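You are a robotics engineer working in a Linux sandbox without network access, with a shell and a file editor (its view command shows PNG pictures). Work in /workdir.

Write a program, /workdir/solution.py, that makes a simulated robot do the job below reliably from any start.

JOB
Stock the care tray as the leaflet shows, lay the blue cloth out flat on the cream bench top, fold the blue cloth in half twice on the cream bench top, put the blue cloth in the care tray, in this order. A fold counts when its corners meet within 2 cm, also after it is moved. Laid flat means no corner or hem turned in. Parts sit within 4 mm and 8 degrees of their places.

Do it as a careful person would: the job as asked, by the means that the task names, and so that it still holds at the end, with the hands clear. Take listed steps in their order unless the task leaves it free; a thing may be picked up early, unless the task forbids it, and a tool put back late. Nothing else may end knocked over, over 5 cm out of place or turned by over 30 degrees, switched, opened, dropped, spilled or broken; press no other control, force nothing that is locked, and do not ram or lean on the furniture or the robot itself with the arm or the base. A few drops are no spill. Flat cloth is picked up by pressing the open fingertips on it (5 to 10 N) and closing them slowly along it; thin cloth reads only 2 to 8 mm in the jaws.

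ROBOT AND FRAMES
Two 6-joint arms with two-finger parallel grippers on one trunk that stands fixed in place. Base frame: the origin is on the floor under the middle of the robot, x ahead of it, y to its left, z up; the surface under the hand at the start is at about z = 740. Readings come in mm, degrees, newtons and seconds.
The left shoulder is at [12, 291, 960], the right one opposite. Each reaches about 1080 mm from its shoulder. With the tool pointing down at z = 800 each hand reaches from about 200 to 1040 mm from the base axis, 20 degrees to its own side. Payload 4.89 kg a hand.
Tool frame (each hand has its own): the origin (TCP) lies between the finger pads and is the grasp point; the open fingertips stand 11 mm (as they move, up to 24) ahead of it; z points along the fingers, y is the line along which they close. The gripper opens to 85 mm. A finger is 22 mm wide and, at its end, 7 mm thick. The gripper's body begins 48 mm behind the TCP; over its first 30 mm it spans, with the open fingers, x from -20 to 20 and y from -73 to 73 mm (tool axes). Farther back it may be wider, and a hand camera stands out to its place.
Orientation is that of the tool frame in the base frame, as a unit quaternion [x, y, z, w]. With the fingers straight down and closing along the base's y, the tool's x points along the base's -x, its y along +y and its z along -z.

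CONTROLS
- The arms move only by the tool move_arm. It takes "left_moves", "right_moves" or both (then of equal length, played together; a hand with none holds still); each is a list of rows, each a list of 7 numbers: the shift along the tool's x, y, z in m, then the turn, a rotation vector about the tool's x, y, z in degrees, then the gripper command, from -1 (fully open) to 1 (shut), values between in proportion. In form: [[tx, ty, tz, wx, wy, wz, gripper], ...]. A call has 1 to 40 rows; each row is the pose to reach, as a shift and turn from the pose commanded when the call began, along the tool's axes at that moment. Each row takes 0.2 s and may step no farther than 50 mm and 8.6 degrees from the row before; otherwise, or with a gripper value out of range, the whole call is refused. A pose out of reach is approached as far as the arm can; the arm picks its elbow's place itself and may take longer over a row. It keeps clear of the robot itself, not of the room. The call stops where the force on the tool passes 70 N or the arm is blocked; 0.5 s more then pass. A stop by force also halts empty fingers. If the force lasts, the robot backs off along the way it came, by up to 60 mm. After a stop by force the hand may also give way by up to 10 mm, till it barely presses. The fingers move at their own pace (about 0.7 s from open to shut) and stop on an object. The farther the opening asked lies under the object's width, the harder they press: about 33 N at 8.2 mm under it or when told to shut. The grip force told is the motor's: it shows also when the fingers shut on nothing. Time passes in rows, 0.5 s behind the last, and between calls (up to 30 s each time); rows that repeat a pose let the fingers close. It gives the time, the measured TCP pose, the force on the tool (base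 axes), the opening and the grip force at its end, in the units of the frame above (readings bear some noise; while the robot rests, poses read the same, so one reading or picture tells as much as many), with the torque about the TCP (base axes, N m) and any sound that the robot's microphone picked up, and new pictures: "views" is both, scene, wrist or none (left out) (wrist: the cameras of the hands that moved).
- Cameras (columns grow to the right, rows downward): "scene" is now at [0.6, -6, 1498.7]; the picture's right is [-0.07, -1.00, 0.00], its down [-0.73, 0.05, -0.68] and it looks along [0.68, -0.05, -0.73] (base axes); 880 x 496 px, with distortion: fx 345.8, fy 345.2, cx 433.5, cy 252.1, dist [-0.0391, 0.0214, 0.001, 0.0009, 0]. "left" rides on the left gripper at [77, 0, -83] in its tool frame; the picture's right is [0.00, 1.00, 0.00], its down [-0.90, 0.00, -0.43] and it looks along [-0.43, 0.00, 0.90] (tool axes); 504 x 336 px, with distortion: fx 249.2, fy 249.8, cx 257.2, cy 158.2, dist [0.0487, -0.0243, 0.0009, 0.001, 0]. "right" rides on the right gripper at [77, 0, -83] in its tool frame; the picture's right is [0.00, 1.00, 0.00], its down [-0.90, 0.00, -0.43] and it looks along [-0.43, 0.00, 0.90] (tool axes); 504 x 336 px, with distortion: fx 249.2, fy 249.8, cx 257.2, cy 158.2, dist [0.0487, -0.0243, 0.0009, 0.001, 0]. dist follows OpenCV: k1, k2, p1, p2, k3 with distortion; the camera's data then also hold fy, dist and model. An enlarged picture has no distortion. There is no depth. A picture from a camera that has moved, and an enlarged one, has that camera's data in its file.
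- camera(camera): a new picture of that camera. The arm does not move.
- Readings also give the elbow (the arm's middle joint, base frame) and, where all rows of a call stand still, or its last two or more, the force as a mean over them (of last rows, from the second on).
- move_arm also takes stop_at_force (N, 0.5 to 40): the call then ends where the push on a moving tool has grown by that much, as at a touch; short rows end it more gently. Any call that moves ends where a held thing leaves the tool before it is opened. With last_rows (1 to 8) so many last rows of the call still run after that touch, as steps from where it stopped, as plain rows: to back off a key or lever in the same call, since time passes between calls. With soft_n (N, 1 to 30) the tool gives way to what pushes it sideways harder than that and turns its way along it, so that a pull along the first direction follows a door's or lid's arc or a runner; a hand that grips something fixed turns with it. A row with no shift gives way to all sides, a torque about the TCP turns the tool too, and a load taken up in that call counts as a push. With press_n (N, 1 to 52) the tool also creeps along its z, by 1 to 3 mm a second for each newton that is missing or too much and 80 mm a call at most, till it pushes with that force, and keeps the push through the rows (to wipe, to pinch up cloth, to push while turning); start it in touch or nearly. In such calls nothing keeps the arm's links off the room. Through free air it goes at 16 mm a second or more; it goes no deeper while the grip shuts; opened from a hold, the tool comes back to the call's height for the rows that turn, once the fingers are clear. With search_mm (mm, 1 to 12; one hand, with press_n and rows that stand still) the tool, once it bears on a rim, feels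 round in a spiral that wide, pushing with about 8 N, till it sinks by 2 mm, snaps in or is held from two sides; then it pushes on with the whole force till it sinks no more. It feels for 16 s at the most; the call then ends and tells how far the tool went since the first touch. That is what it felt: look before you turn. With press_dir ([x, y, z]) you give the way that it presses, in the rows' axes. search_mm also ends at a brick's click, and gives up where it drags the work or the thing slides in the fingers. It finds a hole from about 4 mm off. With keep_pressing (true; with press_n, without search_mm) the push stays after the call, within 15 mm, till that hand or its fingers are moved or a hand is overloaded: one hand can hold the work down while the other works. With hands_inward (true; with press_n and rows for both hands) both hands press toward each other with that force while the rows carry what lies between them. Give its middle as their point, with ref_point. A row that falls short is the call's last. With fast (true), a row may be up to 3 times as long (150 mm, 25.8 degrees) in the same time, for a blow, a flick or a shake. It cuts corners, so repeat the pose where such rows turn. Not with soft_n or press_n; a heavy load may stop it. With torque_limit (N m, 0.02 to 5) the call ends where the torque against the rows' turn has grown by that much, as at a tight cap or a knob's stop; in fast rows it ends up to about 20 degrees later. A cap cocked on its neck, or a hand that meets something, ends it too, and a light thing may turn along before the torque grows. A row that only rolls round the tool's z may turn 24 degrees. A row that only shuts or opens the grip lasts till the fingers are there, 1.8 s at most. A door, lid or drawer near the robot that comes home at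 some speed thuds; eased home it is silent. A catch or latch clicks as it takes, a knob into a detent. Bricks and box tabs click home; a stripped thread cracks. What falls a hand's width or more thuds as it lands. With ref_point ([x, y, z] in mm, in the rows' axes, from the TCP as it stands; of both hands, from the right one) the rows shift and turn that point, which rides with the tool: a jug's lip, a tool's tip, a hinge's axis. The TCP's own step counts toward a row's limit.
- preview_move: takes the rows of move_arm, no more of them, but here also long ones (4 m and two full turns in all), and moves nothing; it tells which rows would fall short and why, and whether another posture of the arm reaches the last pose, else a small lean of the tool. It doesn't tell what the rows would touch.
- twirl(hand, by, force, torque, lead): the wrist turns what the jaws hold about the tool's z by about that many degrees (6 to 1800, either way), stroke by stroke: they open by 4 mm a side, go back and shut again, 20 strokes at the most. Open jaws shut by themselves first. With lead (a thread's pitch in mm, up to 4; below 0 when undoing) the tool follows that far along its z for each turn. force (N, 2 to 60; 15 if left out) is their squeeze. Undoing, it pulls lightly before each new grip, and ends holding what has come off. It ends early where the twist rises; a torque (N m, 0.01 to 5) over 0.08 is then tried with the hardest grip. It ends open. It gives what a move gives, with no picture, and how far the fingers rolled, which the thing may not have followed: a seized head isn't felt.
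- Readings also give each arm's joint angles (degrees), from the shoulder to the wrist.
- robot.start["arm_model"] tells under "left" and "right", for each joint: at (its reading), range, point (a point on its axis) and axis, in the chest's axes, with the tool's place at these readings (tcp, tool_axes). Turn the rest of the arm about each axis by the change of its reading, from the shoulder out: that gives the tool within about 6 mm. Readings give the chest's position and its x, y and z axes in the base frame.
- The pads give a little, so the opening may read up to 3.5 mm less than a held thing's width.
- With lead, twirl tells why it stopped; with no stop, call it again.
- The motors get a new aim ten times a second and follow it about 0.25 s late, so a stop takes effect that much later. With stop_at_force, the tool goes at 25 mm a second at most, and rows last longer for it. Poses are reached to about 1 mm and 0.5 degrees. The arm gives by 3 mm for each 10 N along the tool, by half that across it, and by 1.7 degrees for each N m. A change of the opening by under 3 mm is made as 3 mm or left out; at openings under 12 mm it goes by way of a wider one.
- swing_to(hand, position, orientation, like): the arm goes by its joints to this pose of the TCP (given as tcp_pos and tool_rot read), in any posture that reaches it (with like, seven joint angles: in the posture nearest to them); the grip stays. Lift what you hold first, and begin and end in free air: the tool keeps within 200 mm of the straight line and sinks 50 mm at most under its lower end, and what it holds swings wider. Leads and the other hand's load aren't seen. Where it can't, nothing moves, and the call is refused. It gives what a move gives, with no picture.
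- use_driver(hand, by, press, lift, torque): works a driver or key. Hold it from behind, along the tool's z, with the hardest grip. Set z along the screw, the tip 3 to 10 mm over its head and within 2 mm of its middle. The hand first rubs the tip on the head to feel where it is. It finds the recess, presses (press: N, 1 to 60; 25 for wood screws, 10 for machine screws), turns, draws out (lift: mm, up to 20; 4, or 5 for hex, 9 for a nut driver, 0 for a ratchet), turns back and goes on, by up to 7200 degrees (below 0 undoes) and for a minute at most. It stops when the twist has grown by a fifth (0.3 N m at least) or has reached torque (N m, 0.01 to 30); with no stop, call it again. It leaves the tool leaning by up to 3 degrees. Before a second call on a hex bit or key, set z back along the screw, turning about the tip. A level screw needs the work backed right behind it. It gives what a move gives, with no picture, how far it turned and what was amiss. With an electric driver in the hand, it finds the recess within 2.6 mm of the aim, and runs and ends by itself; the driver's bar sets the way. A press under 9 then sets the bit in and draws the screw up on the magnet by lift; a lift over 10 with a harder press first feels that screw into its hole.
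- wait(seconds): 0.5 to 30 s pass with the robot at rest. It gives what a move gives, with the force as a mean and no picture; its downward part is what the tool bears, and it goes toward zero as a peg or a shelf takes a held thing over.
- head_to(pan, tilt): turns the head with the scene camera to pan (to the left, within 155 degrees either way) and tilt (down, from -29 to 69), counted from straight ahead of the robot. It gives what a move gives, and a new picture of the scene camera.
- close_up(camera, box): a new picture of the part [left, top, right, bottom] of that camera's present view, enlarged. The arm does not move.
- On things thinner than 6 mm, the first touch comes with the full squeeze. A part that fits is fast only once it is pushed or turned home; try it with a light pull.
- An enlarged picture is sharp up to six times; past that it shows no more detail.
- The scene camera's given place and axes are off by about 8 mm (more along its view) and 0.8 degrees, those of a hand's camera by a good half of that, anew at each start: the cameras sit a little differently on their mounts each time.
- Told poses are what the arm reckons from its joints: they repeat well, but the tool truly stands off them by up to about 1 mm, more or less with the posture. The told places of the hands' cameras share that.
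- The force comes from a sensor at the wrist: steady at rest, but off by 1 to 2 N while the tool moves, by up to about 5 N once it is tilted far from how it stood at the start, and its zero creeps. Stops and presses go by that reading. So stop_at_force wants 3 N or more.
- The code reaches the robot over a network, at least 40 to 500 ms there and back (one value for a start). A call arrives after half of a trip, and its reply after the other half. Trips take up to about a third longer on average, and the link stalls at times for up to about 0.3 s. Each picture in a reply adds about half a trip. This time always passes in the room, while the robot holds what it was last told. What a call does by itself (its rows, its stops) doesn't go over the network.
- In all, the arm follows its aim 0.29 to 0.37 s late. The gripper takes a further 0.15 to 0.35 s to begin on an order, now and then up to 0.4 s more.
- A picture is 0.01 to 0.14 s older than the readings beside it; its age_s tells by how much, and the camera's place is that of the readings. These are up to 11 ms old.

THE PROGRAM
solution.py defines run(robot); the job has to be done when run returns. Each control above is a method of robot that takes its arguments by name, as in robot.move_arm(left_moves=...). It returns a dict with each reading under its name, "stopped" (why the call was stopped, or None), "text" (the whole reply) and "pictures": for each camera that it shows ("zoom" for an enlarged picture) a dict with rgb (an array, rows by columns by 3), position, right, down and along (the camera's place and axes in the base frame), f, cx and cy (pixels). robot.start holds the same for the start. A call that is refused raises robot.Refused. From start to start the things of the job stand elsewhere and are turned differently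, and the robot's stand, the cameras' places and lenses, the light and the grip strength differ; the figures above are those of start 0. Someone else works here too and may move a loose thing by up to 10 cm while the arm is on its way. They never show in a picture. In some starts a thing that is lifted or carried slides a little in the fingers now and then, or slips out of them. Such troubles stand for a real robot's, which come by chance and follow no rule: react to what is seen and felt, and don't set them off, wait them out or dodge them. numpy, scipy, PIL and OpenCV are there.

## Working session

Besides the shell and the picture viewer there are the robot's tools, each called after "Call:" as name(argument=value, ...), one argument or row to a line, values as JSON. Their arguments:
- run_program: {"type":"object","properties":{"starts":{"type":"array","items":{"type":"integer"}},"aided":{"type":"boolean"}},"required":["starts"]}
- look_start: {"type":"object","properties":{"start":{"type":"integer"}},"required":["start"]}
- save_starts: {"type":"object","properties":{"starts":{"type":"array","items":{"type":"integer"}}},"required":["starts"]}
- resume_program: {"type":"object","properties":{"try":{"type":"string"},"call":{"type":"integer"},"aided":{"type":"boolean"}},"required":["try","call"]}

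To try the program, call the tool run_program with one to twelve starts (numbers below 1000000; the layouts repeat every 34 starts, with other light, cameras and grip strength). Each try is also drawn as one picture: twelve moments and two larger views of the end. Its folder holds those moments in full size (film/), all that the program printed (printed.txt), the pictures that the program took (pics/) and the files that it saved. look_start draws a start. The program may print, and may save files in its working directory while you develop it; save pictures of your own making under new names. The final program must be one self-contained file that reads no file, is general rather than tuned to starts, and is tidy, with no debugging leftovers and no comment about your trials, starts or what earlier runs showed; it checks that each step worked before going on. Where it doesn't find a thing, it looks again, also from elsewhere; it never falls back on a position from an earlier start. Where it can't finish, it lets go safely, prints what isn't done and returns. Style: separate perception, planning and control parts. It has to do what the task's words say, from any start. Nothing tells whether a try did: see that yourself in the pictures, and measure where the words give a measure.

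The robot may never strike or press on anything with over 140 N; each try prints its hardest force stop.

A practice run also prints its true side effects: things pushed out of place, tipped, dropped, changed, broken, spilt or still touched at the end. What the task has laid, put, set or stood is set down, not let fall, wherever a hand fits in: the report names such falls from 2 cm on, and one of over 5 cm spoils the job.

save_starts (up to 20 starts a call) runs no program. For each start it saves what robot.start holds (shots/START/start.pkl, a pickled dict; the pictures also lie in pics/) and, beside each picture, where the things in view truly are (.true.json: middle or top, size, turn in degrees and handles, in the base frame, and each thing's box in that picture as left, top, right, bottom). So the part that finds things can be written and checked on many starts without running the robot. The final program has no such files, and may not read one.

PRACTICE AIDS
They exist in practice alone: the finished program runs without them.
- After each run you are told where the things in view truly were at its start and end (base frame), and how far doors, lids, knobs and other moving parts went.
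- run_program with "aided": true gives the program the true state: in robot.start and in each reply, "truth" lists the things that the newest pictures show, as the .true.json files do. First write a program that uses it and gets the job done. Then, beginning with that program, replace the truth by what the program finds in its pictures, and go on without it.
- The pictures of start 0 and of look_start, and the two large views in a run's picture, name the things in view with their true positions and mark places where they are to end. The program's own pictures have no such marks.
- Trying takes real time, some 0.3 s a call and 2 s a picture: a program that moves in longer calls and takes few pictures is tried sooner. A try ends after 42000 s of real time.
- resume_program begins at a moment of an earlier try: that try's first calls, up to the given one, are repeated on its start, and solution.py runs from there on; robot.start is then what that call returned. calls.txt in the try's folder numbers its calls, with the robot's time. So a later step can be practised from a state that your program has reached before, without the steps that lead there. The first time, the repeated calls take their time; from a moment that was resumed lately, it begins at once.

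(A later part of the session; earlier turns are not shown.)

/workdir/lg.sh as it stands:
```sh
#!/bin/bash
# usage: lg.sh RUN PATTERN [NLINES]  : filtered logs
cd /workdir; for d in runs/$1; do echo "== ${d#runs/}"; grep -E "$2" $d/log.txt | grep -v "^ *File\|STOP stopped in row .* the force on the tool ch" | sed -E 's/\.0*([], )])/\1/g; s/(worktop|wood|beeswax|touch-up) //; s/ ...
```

Call:
run_program(
  starts=[32,33,34,35,36,37,38,39,40,41,42,43],
)

```text
start 32: the program ran to its end; ended at 672 s after 415 calls; force stops 0; side effects: none; picture: runs/072_start32/film.png
truly, at the start (base frame, mm): care tray middle [630.0, -137.0, 760.0], turned -86.0 degrees; worktop oil bottle middle [671.0, -550.0, 793.0], turned -157.0 degrees; wood soap bottle middle [791.0, -14.0, 789.0], turned -64.0 degrees; beeswax jar middle [724.0, -435.0, 766.0], turned 84.0 degrees; touch-up stick middle [826.0, -206.0, 775.0], turned -151.0 degrees; touch-up pen middle [893.0, -1.0, 776.0], turned -56.0 degrees; blue cloth middle [710.0, 195.0, 757.0], its own corners [[683.0, 304.0, 741.0], [684.0, 194.0, 741.0], [807.0, 80.0, 746.0], [646.0, 237.0, 743.0]], 25% lying open; cream bench top top [880.0, 0.0, 740.0], turned -90.0 degrees; care tray top [627.0, -91.0, 746.0], turned -86.0 degrees
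truly, at the end (base frame, mm): care tray middle [630.0, -137.0, 760.0], turned -86.0 degrees; worktop oil bottle middle [715.0, -238.0, 799.0], turned -87.0 degrees; wood soap bottle middle [663.0, -240.0, 795.0], turned -84.0 degrees; beeswax jar middle [606.0, -244.0, 772.0], turned -86.0 degrees; touch-up stick middle [548.0, -221.0, 781.0], turned 169.0 degrees; touch-up pen middle [552.0, -273.0, 782.0], turned -137.0 degrees; blue cloth middle [613.0, -87.0, 750.0], its own corners [[554.0, -165.0, 750.0], [550.0, -167.0, 747.0], [554.0, -164.0, 755.0], [560.0, -170.0, 755.0]], 26% lying open; cream bench top top [880.0, 0.0, 740.0], turned -90.0 degrees; care tray top [627.0, -91.0, 746.0], turned -86.0 degrees
Done: the tray is stocked, and the cloth lies folded in it.

start 33: the program ran to its end; ended at 961 s after 573 calls; force stops 0; side effects: none; picture: runs/072_start33/film.png
truly, at the start (base frame, mm): care tray middle [628.0, -160.0, 760.0], turned -89.0 degrees; worktop oil bottle middle [840.0, -249.0, 793.0], turned -178.0 degrees; wood soap bottle middle [844.0, -174.0, 789.0], turned 121.0 degrees; beeswax jar middle [649.0, -440.0, 766.0], turned -82.0 degrees; touch-up stick middle [923.0, -396.0, 775.0], turned 78.0 degrees; touch-up pen middle [915.0, -101.0, 776.0], turned -80.0 degrees; blue cloth middle [719.0, 216.0, 758.0], its own corners [[705.0, 331.0, 741.0], [697.0, 222.0, 741.0], [805.0, 92.0, 743.0], [655.0, 248.0, 741.0]], 28% lying open; cream bench top top [880.0, 0.0, 740.0], turned -90.0 degrees; care tray top [627.0, -114.0, 746.0], turned -89.0 degrees
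truly, at the end (base frame, mm): care tray middle [628.0, -160.0, 760.0], turned -89.0 degrees; worktop oil bottle middle [707.0, -263.0, 799.0], turned -84.0 degrees; wood soap bottle middle [656.0, -264.0, 795.0], turned -87.0 degrees; beeswax jar middle [599.0, -265.0, 772.0], turned -89.0 degrees; touch-up stick middle [542.0, -241.0, 781.0], turned 58.0 degrees; touch-up pen middle [544.0, -292.0, 782.0], turned -50.0 degrees; blue cloth middle [623.0, -108.0, 749.0], its own corners [[554.0, -173.0, 756.0], [557.0, -182.0, 752.0], [552.0, -183.0, 750.0], [563.0, -183.0, 747.0]], 26% lying open; cream bench top top [880.0, 0.0, 740.0], turned -90.0 degrees; care tray top [627.0, -114.0, 746.0], turned -89.0 degrees
Done: the tray is stocked, and the cloth lies folded in it.

start 34: the program ran to its end; ended at 1360 s after 667 calls; force stops 0; side effects: none; picture: runs/072_start34/film.png
truly, at the start (base frame, mm): care tray middle [657.0, -251.0, 760.0], turned -94.0 degrees; worktop oil bottle middle [721.0, -503.0, 793.0], turned 64.0 degrees; wood soap bottle middle [524.0, -538.0, 789.0], turned -122.0 degrees; beeswax jar middle [616.0, -499.0, 766.0], turned 174.0 degrees; touch-up stick middle [866.0, -278.0, 775.0], turned 145.0 degrees; touch-up pen middle [886.0, -156.0, 776.0], turned -83.0 degrees; blue cloth middle [673.0, 76.0, 758.0], its own corners [[610.0, 171.0, 741.0], [649.0, 75.0, 741.0], [789.0, 17.0, 741.0], [631.0, 71.0, 782.0]], 20% lying open; cream bench top top [880.0, -100.0, 740.0], turned -90.0 degrees; care tray top [661.0, -205.0, 746.0], turned -94.0 degrees
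truly, at the end (base frame, mm): care tray middle [657.0, -251.0, 760.0], turned -94.0 degrees; worktop oil bottle middle [727.0, -361.0, 799.0], turned -94.0 degrees; wood soap bottle middle [675.0, -357.0, 795.0], turned -91.0 degrees; beeswax jar middle [618.0, -353.0, 772.0], turned -93.0 degrees; touch-up stick middle [564.0, -323.0, 781.0], turned 116.0 degrees; touch-up pen middle [561.0, -374.0, 782.0], turned -64.0 degrees; blue cloth middle [657.0, -211.0, 749.0], its own corners [[586.0, -268.0, 758.0], [591.0, -275.0, 757.0], [578.0, -266.0, 758.0], [583.0, -272.0, 759.0]], 25% lying open; cream bench top top [880.0, -100.0, 740.0], turned -90.0 degrees; care tray top [661.0, -205.0, 746.0], turned -94.0 degrees
Done: the tray is stocked, and the cloth lies folded in it.

start 35: the program ran to its end; ended at 1023 s after 659 calls; force stops 0; side effects: none; picture: runs/072_start35/film.png
truly, at the start (base frame, mm): care tray middle [660.0, -220.0, 760.0], turned -90.0 degrees; worktop oil bottle middle [703.0, -525.0, 793.0], turned -90.0 degrees; wood soap bottle middle [539.0, -427.0, 789.0], turned -2.0 degrees; beeswax jar middle [886.0, -215.0, 766.0], turned -69.0 degrees; touch-up stick middle [895.0, -307.0, 775.0], turned -139.0 degrees; touch-up pen middle [897.0, -132.0, 776.0], turned -73.0 degrees; blue cloth middle [661.0, 143.0, 757.0], its own corners [[657.0, 269.0, 741.0], [666.0, 164.0, 740.0], [752.0, 32.0, 741.0], [601.0, 159.0, 741.0]], 26% lying open; cream bench top top [880.0, -50.0, 740.0], turned -90.0 degrees; care tray top [660.0, -174.0, 746.0], turned -90.0 degrees
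truly, at the end (base frame, mm): care tray middle [660.0, -220.0, 760.0], turned -90.0 degrees; worktop oil bottle middle [738.0, -324.0, 799.0], turned -87.0 degrees; wood soap bottle middle [685.0, -325.0, 795.0], turned -92.0 degrees; beeswax jar middle [628.0, -325.0, 772.0], turned -89.0 degrees; touch-up stick middle [572.0, -298.0, 781.0], turned -9.0 degrees; touch-up pen middle [572.0, -350.0, 782.0], turned -43.0 degrees; blue cloth middle [660.0, -172.0, 749.0], its own corners [[588.0, -245.0, 750.0], [592.0, -244.0, 747.0], [589.0, -229.0, 758.0], [588.0, -240.0, 751.0]], 25% lying open; cream bench top top [880.0, -50.0, 740.0], turned -90.0 degrees; care tray top [660.0, -174.0, 746.0], turned -90.0 degrees
Done: the tray is stocked, and the cloth lies folded in it.

start 36: the program ran to its end; ended at 630 s after 404 calls; force stops 0; side effects: none; picture: runs/072_start36/film.png
truly, at the start (base frame, mm): care tray middle [654.0, -105.0, 760.0], turned -93.0 degrees; worktop oil bottle middle [717.0, -393.0, 793.0], turned -23.0 degrees; wood soap bottle middle [629.0, -412.0, 789.0], turned -64.0 degrees; beeswax jar middle [867.0, -240.0, 766.0], turned -28.0 degrees; touch-up stick middle [845.0, 21.0, 775.0], turned -83.0 degrees; touch-up pen middle [809.0, 86.0, 776.0], turned -92.0 degrees; blue cloth middle [702.0, 305.0, 757.0], its own corners [[629.0, 402.0, 741.0], [664.0, 311.0, 743.0], [813.0, 267.0, 741.0], [689.0, 310.0, 780.0]], 19% lying open; cream bench top top [880.0, 100.0, 740.0], turned -90.0 degrees; care tray top [657.0, -59.0, 746.0], turned -93.0 degrees
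truly, at the end (base frame, mm): care tray middle [654.0, -105.0, 760.0], turned -93.0 degrees; worktop oil bottle middle [727.0, -213.0, 799.0], turned -93.0 degrees; wood soap bottle middle [675.0, -211.0, 795.0], turned -91.0 degrees; beeswax jar middle [618.0, -209.0, 772.0], turned -90.0 degrees; touch-up stick middle [563.0, -179.0, 781.0], turned -132.0 degrees; touch-up pen middle [561.0, -231.0, 782.0], turned 171.0 degrees; blue cloth middle [637.0, -51.0, 749.0], its own corners [[568.0, -130.0, 749.0], [571.0, -118.0, 747.0], [575.0, -120.0, 747.0], [567.0, -119.0, 755.0]], 27% lying open; cream bench top top [880.0, 100.0, 740.0], turned -90.0 degrees; care tray top [657.0, -59.0, 746.0], turned -93.0 degrees
Done: the tray is stocked, and the cloth lies folded in it.

start 37: the program ran to its end; ended at 2101 s after 1176 calls; force stops 0; side effects: none; picture: runs/072_start37/film.png
truly, at the start (base frame, mm): care tray middle [660.0, 20.0, 760.0], turned -84.0 degrees; worktop oil bottle middle [848.0, -160.0, 793.0], turned 93.0 degrees; wood soap bottle middle [830.0, -77.0, 789.0], turned -95.0 degrees; beeswax jar middle [670.0, -195.0, 766.0], turned 24.0 degrees; touch-up stick middle [783.0, -199.0, 775.0], turned -11.0 degrees; touch-up pen middle [814.0, 35.0, 776.0], turned -77.0 degrees; blue cloth middle [683.0, 417.0, 759.0], its own corners [[677.0, 545.0, 744.0], [655.0, 428.0, 741.0], [767.0, 329.0, 741.0], [648.0, 416.0, 785.0]], 19% lying open; cream bench top top [880.0, 200.0, 740.0], turned -90.0 degrees; care tray top [655.0, 66.0, 746.0], turned -84.0 degrees; care kit leaflet middle [1001.0, -25.0, 873.0], turned -87.0 degrees
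truly, at the end (base frame, mm): care tray middle [660.0, 20.0, 760.0], turned -84.0 degrees; worktop oil bottle middle [747.0, -76.0, 799.0], turned -83.0 degrees; wood soap bottle middle [697.0, -81.0, 795.0], turned -87.0 degrees; beeswax jar middle [640.0, -87.0, 772.0], turned -85.0 degrees; touch-up stick middle [582.0, -67.0, 781.0], turned -42.0 degrees; touch-up pen middle [587.0, -118.0, 782.0], turned -57.0 degrees; blue cloth middle [647.0, 82.0, 751.0], its own corners [[586.0, 4.0, 748.0], [582.0, 12.0, 758.0], [588.0, 4.0, 752.0], [586.0, 6.0, 752.0]], 25% lying open; cream bench top top [880.0, 200.0, 740.0], turned -90.0 degrees; care tray top [655.0, 66.0, 746.0], turned -84.0 degrees
Beginning again with the cloth: it does not lie folded in the tray.
Done: the tray is stocked, and the cloth lies folded in it.

start 38: the program ran to its end; ended at 795 s after 457 calls; force stops 0; side effects: none; picture: runs/072_start38/film.png
truly, at the start (base frame, mm): care tray middle [640.0, -70.0, 760.0], turned -96.0 degrees; worktop oil bottle middle [858.0, -146.0, 793.0], turned -87.0 degrees; wood soap bottle middle [714.0, -287.0, 789.0], turned 97.0 degrees; beeswax jar middle [537.0, -362.0, 766.0], turned 64.0 degrees; touch-up stick middle [835.0, 27.0, 775.0], turned -139.0 degrees; touch-up pen middle [859.0, -16.0, 776.0], turned -117.0 degrees; blue cloth middle [676.0, 261.0, 756.0], its own corners [[654.0, 382.0, 745.0], [667.0, 281.0, 740.0], [799.0, 201.0, 749.0], [592.0, 263.0, 741.0]], 28% lying open; cream bench top top [880.0, 100.0, 740.0], turned -90.0 degrees; care tray top [645.0, -25.0, 746.0], turned -96.0 degrees
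truly, at the end (base frame, mm): care tray middle [640.0, -70.0, 760.0], turned -96.0 degrees; worktop oil bottle middle [707.0, -183.0, 799.0], turned -92.0 degrees; wood soap bottle middle [655.0, -177.0, 795.0], turned -95.0 degrees; beeswax jar middle [598.0, -171.0, 772.0], turned -93.0 degrees; touch-up stick middle [545.0, -140.0, 781.0], turned -159.0 degrees; touch-up pen middle [541.0, -192.0, 782.0], turned -107.0 degrees; blue cloth middle [638.0, -19.0, 749.0], its own corners [[562.0, -86.0, 747.0], [565.0, -85.0, 748.0], [565.0, -85.0, 749.0], [567.0, -81.0, 758.0]], 26% lying open; cream bench top top [880.0, 100.0, 740.0], turned -90.0 degrees; care tray top [645.0, -25.0, 746.0], turned -96.0 degrees
Done: the tray is stocked, and the cloth lies folded in it.

start 39: the program ran to its end; ended at 770 s after 436 calls; force stops 0; side effects: none; picture: runs/072_start39/film.png
truly, at the start (base frame, mm): care tray middle [641.0, -109.0, 760.0], turned 94.0 degrees; worktop oil bottle middle [837.0, -325.0, 793.0], turned 130.0 degrees; wood soap bottle middle [842.0, -204.0, 789.0], turned 120.0 degrees; beeswax jar middle [608.0, -475.0, 766.0], turned 176.0 degrees; touch-up stick middle [728.0, -374.0, 775.0], turned 6.0 degrees; touch-up pen middle [857.0, 44.0, 776.0], turned -121.0 degrees; blue cloth middle [648.0, 223.0, 760.0], its own corners [[657.0, 346.0, 743.0], [670.0, 245.0, 741.0], [715.0, 98.0, 741.0], [623.0, 270.0, 785.0]], 20% lying open; cream bench top top [880.0, 50.0, 740.0], turned -90.0 degrees; care tray top [644.0, -155.0, 746.0], turned 94.0 degrees; care kit leaflet middle [1036.0, -198.0, 873.0], turned -104.0 degrees
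truly, at the end (base frame, mm): care tray middle [641.0, -109.0, 760.0], turned 94.0 degrees; worktop oil bottle middle [556.0, -9.0, 799.0], turned 90.0 degrees; wood soap bottle middle [608.0, -6.0, 795.0], turned 92.0 degrees; beeswax jar middle [666.0, -3.0, 772.0], turned 95.0 degrees; touch-up stick middle [722.0, -24.0, 781.0], turned -14.0 degrees; touch-up pen middle [720.0, 27.0, 782.0], turned 159.0 degrees; blue cloth middle [633.0, -147.0, 749.0], its own corners [[575.0, -226.0, 748.0], [581.0, -227.0, 759.0], [578.0, -232.0, 748.0], [577.0, -222.0, 749.0]], 26% lying open; cream bench top top [880.0, 50.0, 740.0], turned -90.0 degrees; care tray top [644.0, -155.0, 746.0], turned 94.0 degrees
Done: the tray is stocked, and the cloth lies folded in it.

start 40: the program ran to its end; ended at 625 s after 411 calls; force stops 0; side effects: none; picture: runs/072_start40/film.png
truly, at the start (base frame, mm): care tray middle [684.0, -161.0, 760.0], turned -91.0 degrees; worktop oil bottle middle [868.0, -190.0, 793.0], turned -43.0 degrees; wood soap bottle middle [795.0, -368.0, 789.0], turned -171.0 degrees; beeswax jar middle [632.0, -370.0, 766.0], turned -156.0 degrees; touch-up stick middle [781.0, -466.0, 775.0], turned -48.0 degrees; touch-up pen middle [936.0, -128.0, 776.0], turned -121.0 degrees; blue cloth middle [698.0, 179.0, 756.0], its own corners [[686.0, 300.0, 743.0], [708.0, 211.0, 741.0], [780.0, 74.0, 741.0], [709.0, 237.0, 779.0]], 24% lying open; cream bench top top [930.0, 0.0, 740.0], turned -90.0 degrees; care tray top [684.0, -115.0, 746.0], turned -91.0 degrees
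truly, at the end (base frame, mm): care tray middle [684.0, -161.0, 760.0], turned -91.0 degrees; worktop oil bottle middle [761.0, -267.0, 799.0], turned -88.0 degrees; wood soap bottle middle [708.0, -266.0, 795.0], turned -89.0 degrees; beeswax jar middle [651.0, -265.0, 772.0], turned -91.0 degrees; touch-up stick middle [596.0, -239.0, 781.0], turned -68.0 degrees; touch-up pen middle [595.0, -289.0, 782.0], turned -92.0 degrees; blue cloth middle [671.0, -111.0, 749.0], its own corners [[606.0, -188.0, 750.0], [613.0, -186.0, 750.0], [610.0, -188.0, 751.0], [606.0, -188.0, 747.0]], 26% lying open; cream bench top top [930.0, 0.0, 740.0], turned -90.0 degrees; care tray top [684.0, -115.0, 746.0], turned -91.0 degrees
Done: the tray is stocked, and the cloth lies folded in it.

start 41: the program ran to its end; ended at 969 s after 597 calls; force stops 0; side effects: none; picture: runs/072_start41/film.png
truly, at the start (base frame, mm): care tray middle [670.0, -243.0, 760.0], turned -86.0 degrees; worktop oil bottle middle [684.0, -526.0, 793.0], turned 28.0 degrees; wood soap bottle middle [839.0, -501.0, 789.0], turned 20.0 degrees; beeswax jar middle [863.0, -422.0, 766.0], turned 20.0 degrees; touch-up stick middle [657.0, -445.0, 775.0], turned 121.0 degrees; touch-up pen middle [848.0, -135.0, 776.0], turned -67.0 degrees; blue cloth middle [777.0, 96.0, 757.0], its own corners [[780.0, 212.0, 741.0], [757.0, 107.0, 741.0], [841.0, -46.0, 754.0], [720.0, 149.0, 745.0]], 27% lying open; cream bench top top [930.0, -100.0, 740.0], turned -90.0 degrees; care tray top [667.0, -197.0, 746.0], turned -86.0 degrees
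truly, at the end (base frame, mm): care tray middle [670.0, -243.0, 760.0], turned -86.0 degrees; worktop oil bottle middle [755.0, -344.0, 799.0], turned -88.0 degrees; wood soap bottle middle [702.0, -346.0, 795.0], turned -89.0 degrees; beeswax jar middle [646.0, -350.0, 772.0], turned -87.0 degrees; touch-up stick middle [587.0, -328.0, 781.0], turned 112.0 degrees; touch-up pen middle [592.0, -379.0, 782.0], turned -36.0 degrees; blue cloth middle [658.0, -201.0, 750.0], its own corners [[600.0, -275.0, 760.0], [599.0, -274.0, 754.0], [592.0, -278.0, 749.0], [595.0, -271.0, 759.0]], 26% lying open; cream bench top top [930.0, -100.0, 740.0], turned -90.0 degrees; care tray top [667.0, -197.0, 746.0], turned -86.0 degrees
Done: the tray is stocked, and the cloth lies folded in it.

start 42: the program ran to its end; ended at 754 s after 415 calls; force stops 0; side effects: none; picture: runs/072_start42/film.png
truly, at the start (base frame, mm): care tray middle [705.0, -209.0, 760.0], turned -91.0 degrees; worktop oil bottle middle [980.0, -276.0, 793.0], turned 104.0 degrees; wood soap bottle middle [703.0, -453.0, 789.0], turned 131.0 degrees; beeswax jar middle [976.0, -390.0, 766.0], turned 145.0 degrees; touch-up stick middle [781.0, -522.0, 775.0], turned 49.0 degrees; touch-up pen middle [955.0, -92.0, 776.0], turned -64.0 degrees; blue cloth middle [778.0, 158.0, 757.0], its own corners [[722.0, 262.0, 741.0], [740.0, 161.0, 744.0], [865.0, 63.0, 741.0], [850.0, 199.0, 741.0]], 26% lying open; cream bench top top [930.0, -50.0, 740.0], turned -90.0 degrees; care tray top [705.0, -163.0, 746.0], turned -91.0 degrees
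truly, at the end (base frame, mm): care tray middle [705.0, -209.0, 760.0], turned -91.0 degrees; worktop oil bottle middle [783.0, -316.0, 799.0], turned -91.0 degrees; wood soap bottle middle [730.0, -314.0, 795.0], turned -90.0 degrees; beeswax jar middle [672.0, -314.0, 772.0], turned -87.0 degrees; touch-up stick middle [616.0, -287.0, 781.0], turned 39.0 degrees; touch-up pen middle [616.0, -339.0, 782.0], turned -34.0 degrees; blue cloth middle [692.0, -160.0, 751.0], its own corners [[627.0, -237.0, 754.0], [633.0, -232.0, 753.0], [627.0, -234.0, 750.0], [630.0, -231.0, 770.0]], 25% lying open; cream bench top top [930.0, -50.0, 740.0], turned -90.0 degrees; care tray top [705.0, -163.0, 746.0], turned -91.0 degrees
Done: the tray is stocked, and the cloth lies folded in it.

start 43: the program ran to its end; ended at 1257 s after 822 calls; force stops 0; side effects: none; picture: runs/072_start43/film.png
truly, at the start (base frame, mm): care tray middle [716.0, -127.0, 760.0], turned -86.0 degrees; worktop oil bottle middle [756.0, -405.0, 793.0], turned 25.0 degrees; wood soap bottle middle [544.0, -279.0, 789.0], turned -43.0 degrees; beeswax jar middle [635.0, -345.0, 766.0], turned -157.0 degrees; touch-up stick middle [893.0, -286.0, 775.0], turned -159.0 degrees; touch-up pen middle [864.0, -69.0, 776.0], turned -113.0 degrees; blue cloth middle [673.0, 205.0, 757.0], its own corners [[634.0, 320.0, 744.0], [645.0, 221.0, 742.0], [776.0, 131.0, 741.0], [610.0, 175.0, 741.0]], 23% lying open; cream bench top top [930.0, 50.0, 740.0], turned -90.0 degrees; care tray top [713.0, -81.0, 746.0], turned -86.0 degrees
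truly, at the end (base frame, mm): care tray middle [716.0, -127.0, 760.0], turned -86.0 degrees; worktop oil bottle middle [801.0, -226.0, 799.0], turned -87.0 degrees; wood soap bottle middle [748.0, -230.0, 795.0], turned -82.0 degrees; beeswax jar middle [692.0, -234.0, 772.0], turned -86.0 degrees; touch-up stick middle [635.0, -212.0, 781.0], turned 1.0 degrees; touch-up pen middle [638.0, -262.0, 782.0], turned -83.0 degrees; blue cloth middle [770.0, 320.0, 741.0], its own corners [[981.0, 322.0, 742.0], [771.0, 115.0, 747.0], [559.0, 318.0, 741.0], [763.0, 525.0, 741.0]], 99% lying open; cream bench top top [930.0, 50.0, 740.0], turned -90.0 degrees; care tray top [713.0, -81.0, 746.0], turned -86.0 degrees
Beginning again with the cloth: the cloth does not stay at the bench's edge.
Beginning again with the cloth: the cloth does not stay at the bench's edge.
Beginning again with the cloth: the cloth does not stay at the bench's edge.
Beginning again with the cloth: the cloth does not stay at the bench's edge.
Stopped: the cloth does not stay at the bench's edge. Not done: fold it in half; fold it in half again; put it in the tray.
```

```bash
cd /workdir && ls runs/072_start43 | grep -v "^cl_" | head -30; W=200 ./lg.sh '072_start43' 'FLAT|FACT|SMOOTH|SPREAD|SCRAPE|TRAIL|CLASP|GAP|BOTCH|SHORT|NOWAY|DONE|SHIFT|site|STOP' 70
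```

```text
cal.pkl
calls.txt
film
film.png
log.txt
pics
printed.txt
solution.py
== 072_start43
735 #499 GAP shifted sil [291,294,291,290] [291,293,288,295] 2.99 1.02
744 #501    SHORT {'right': '[-6.7,-39.3,12.6]'} (right hand out of reach, approached as far as the arm can: row 20 (row 20: the arm would meet the other arm; short by 41 mm and 0 degrees) right joint
758 #512 FACT 1.01 None sides [294,291,292,288] skew 9.18 blunt [-1,-0,1,7]
758 #512 GAP shifted sil [291,294,290,290] [291,292,288,294] 2.75 1.01
758 #512 BOTCHED the cloth does not stay at the bench's edge
761 #518 FACT 1.02 None sides [294,291,293,288] skew 9.55 blunt [-0,-0,1,7]
761 #518 SMOOTH -223.6 False 25.6
787 #534 FACT 1.01 None sides [294,291,293,287] skew 8.94 blunt [-0,-1,-1,7]
787 #534 SMOOTH -43.6 False 19.0
811 #550 FACT 1.02 None sides [295,290,293,288] skew 8.50 blunt [-0,0,1,7]
811 #550 FLAT
821 #552    SHORT {'right': '[-12.6,-44.6,14.3]'} (right hand out of reach, approached as far as the arm can: row 19 (row 19: the arm would meet the other arm; short by 4 mm and 0 degrees) right joint
834 #563 FACT 1.02 None sides [294,291,293,289] skew 9.41 blunt [-0,0,-1,7]
834 #563 GAP shifted sil [291,294,291,290] [291,293,289,294] 2.73 1.02
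843 #565    SHORT {'right': '[-8.2,-40,12.2]'} (right hand out of reach, approached as far as the arm can: row 20 (row 20: the arm would meet the other arm; short by 43 mm and 0 degrees) right joints 
855 #576 FACT 1.02 None sides [295,291,293,288] skew 9.51 blunt [-0,0,-1,7]
855 #576 GAP shifted sil [291,294,291,291] [291,293,288,295] 2.86 1.02
864 #578    SHORT {'right': '[-12.2,-43.7,14.4]'} (right hand out of reach, approached as far as the arm can: row 19 (row 19: the arm would meet the other arm; short by 4 mm and 0 degrees) right joint
877 #589 FACT 1.02 None sides [295,291,293,289] skew 8.81 blunt [-0,0,1,6]
877 #589 GAP shifted sil [291,294,291,291] [291,293,289,295] 2.84 1.02
886 #591    SHORT {'right': '[-8.9,-38.5,10.4]'} (right hand out of reach, approached as far as the arm can: row 20 (row 20: the arm would meet the other arm; short by 41 mm and 0 degrees) right joint
899 #602 FACT 1.02 None sides [294,291,293,288] skew 8.85 blunt [-0,-0,1,6]
899 #602 GAP shifted sil [291,294,291,291] [291,293,288,294] 3.04 1.02
908 #604    SHORT {'right': '[-7.5,-40.4,13.5]'} (right hand out of reach, approached as far as the arm can: row 20 (row 20: the arm would meet the other arm; short by 43 mm and 0 degrees) right joint
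921 #615 FACT 1.02 None sides [294,291,293,288] skew 9.01 blunt [-0,-0,2,6]
921 #615 GAP shifted sil [291,294,291,291] [291,293,288,294] 2.99 1.02
921 #615 BOTCHED the cloth does not stay at the bench's edge
924 #621 FACT 1.02 None sides [295,291,293,289] skew 9.27 blunt [-0,-0,2,7]
924 #621 SMOOTH -224 False 25.2
949 #637 FACT 1.01 None sides [294,291,292,288] skew 10.2 blunt [-0,-0,-1,7]
949 #637 SMOOTH -43.8 False 19.0
974 #653 FACT 1.02 None sides [294,292,292,289] skew 8.74 blunt [-1,0,1,7]
974 #653 FLAT
985 #655    SHORT {'right': '[-9.8,-44.6,13.6]'} (right hand out of reach, approached as far as the arm can: row 20 (row 20: the arm would meet the other arm; short by 47 mm and 0 degrees) right joint
999 #666 FACT 1.01 None sides [294,292,292,288] skew 9.51 blunt [-0,1,-1,6]
999 #666 GAP shifted sil [291,294,290,290] [292,292,288,294] 2.68 1.01
1009 #668    SHORT {'right': '[-12.3,-46,12.7]'} (right hand out of reach, approached as far as the arm can: row 19 (row 19: the arm would meet the other arm; short by 4 mm and 0 degrees) right joints
1023 #679 FACT 1.02 None sides [295,292,294,288] skew 9.14 blunt [-1,-0,-1,7]
1023 #679 GAP shifted sil [291,294,291,291] [292,294,288,295] 2.80 1.02
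1031 #681    SHORT {'right': '[-12.3,-44.6,11.8]'} (right hand out of reach, approached as far as the arm can: row 19 (row 19: the arm would meet the other arm; short by 4 mm and 0 degrees) right join
1044 #692 FACT 1.02 None sides [294,292,293,289] skew 9.49 blunt [-0,0,1,7]
1044 #692 GAP shifted sil [292,294,290,291] [292,293,289,294] 2.70 1.02
1053 #694    SHORT {'right': '[-5.6,-41.6,11.3]'} (right hand out of reach, approached as far as the arm can: row 20 (row 20: the arm would meet the other arm; short by 43 mm and 0 degrees) right join
1066 #705 FACT 1.02 None sides [294,292,294,288] skew 9.13 blunt [-0,-0,-1,7]
1066 #705 GAP shifted sil [291,294,290,290] [292,294,288,294] 2.81 1.02
1075 #707    SHORT {'right': '[-3.9,-37.5,8.4]'} (right hand out of reach, approached as far as the arm can: row 20 (row 20: the arm would meet the other arm; short by 39 mm and 0 degrees) right joint
1089 #718 FACT 1.02 None sides [295,292,292,288] skew 9.22 blunt [-0,-0,1,7]
1089 #718 GAP shifted sil [291,294,290,290] [292,292,288,295] 2.69 1.02
1089 #718 BOTCHED the cloth does not stay at the bench's edge
1092 #724 FACT 1.02 None sides [295,292,293,288] skew 8.69 blunt [-0,-0,1,7]
1092 #724 SMOOTH -224.2 False 25.5
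1118 #740 FACT 1.01 None sides [295,291,293,288] skew 9.47 blunt [-0,0,1,6]
1118 #740 SMOOTH -44 False 19.0
1142 #756 FACT 1.02 None sides [294,292,293,287] skew 9.90 blunt [-0,0,1,7]
1142 #756 FLAT
1152 #758    SHORT {'right': '[-7.9,-45.9,10.5]'} (right hand out of reach, approached as far as the arm can: row 20 (row 20: the arm would meet the other arm; short by 47 mm and 0 degrees) right join
1165 #769 FACT 1.02 None sides [295,292,293,288] skew 9.89 blunt [-0,1,2,7]
1165 #769 GAP shifted sil [292,294,290,291] [292,293,288,295] 2.87 1.02
1174 #771    SHORT {'right': '[-11.2,-51.5,15]'} (right hand out of reach, approached as far as the arm can: row 19 (row 19: the arm would meet the other arm; short by 10 mm and 0 degrees) right joint
1188 #782 FACT 1.02 None sides [294,292,293,288] skew 9.75 blunt [-0,1,1,7]
1188 #782 GAP shifted sil [292,294,290,291] [292,293,288,294] 2.68 1.02
1196 #784    SHORT {'right': '[-11.8,-50.1,14]'} (right hand out of reach, approached as far as the arm can: row 19 (row 19: the arm would meet the other arm; short by 10 mm and 0 degrees) right joint
1209 #795 FACT 1.02 None sides [294,293,293,288] skew 10 blunt [-1,1,1,7]
1209 #795 GAP shifted sil [292,294,290,291] [293,293,288,294] 2.44 1.02
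1219 #797    SHORT {'right': '[-14.3,-52.4,15.7]'} (right hand out of reach, approached as far as the arm can: row 19 (row 19: the arm would meet the other arm; short by 13 mm and 0 degrees) right joi
1233 #808 FACT 1.02 None sides [294,292,293,288] skew 9.73 blunt [-0,0,1,7]
1233 #808 GAP shifted sil [292,294,290,290] [292,293,288,294] 2.75 1.02
1241 #810    SHORT {'right': '[-7.3,-44.9,12.6]'} (right hand out of reach, approached as far as the arm can: row 20 (row 20: the arm would meet the other arm; short by 47 mm and 0 degrees) right join
1254 #821 FACT 1.02 None sides [294,292,293,288] skew 9.75 blunt [-1,0,1,7]
1254 #821 GAP shifted sil [292,294,290,291] [292,293,288,294] 2.78 1.02
```

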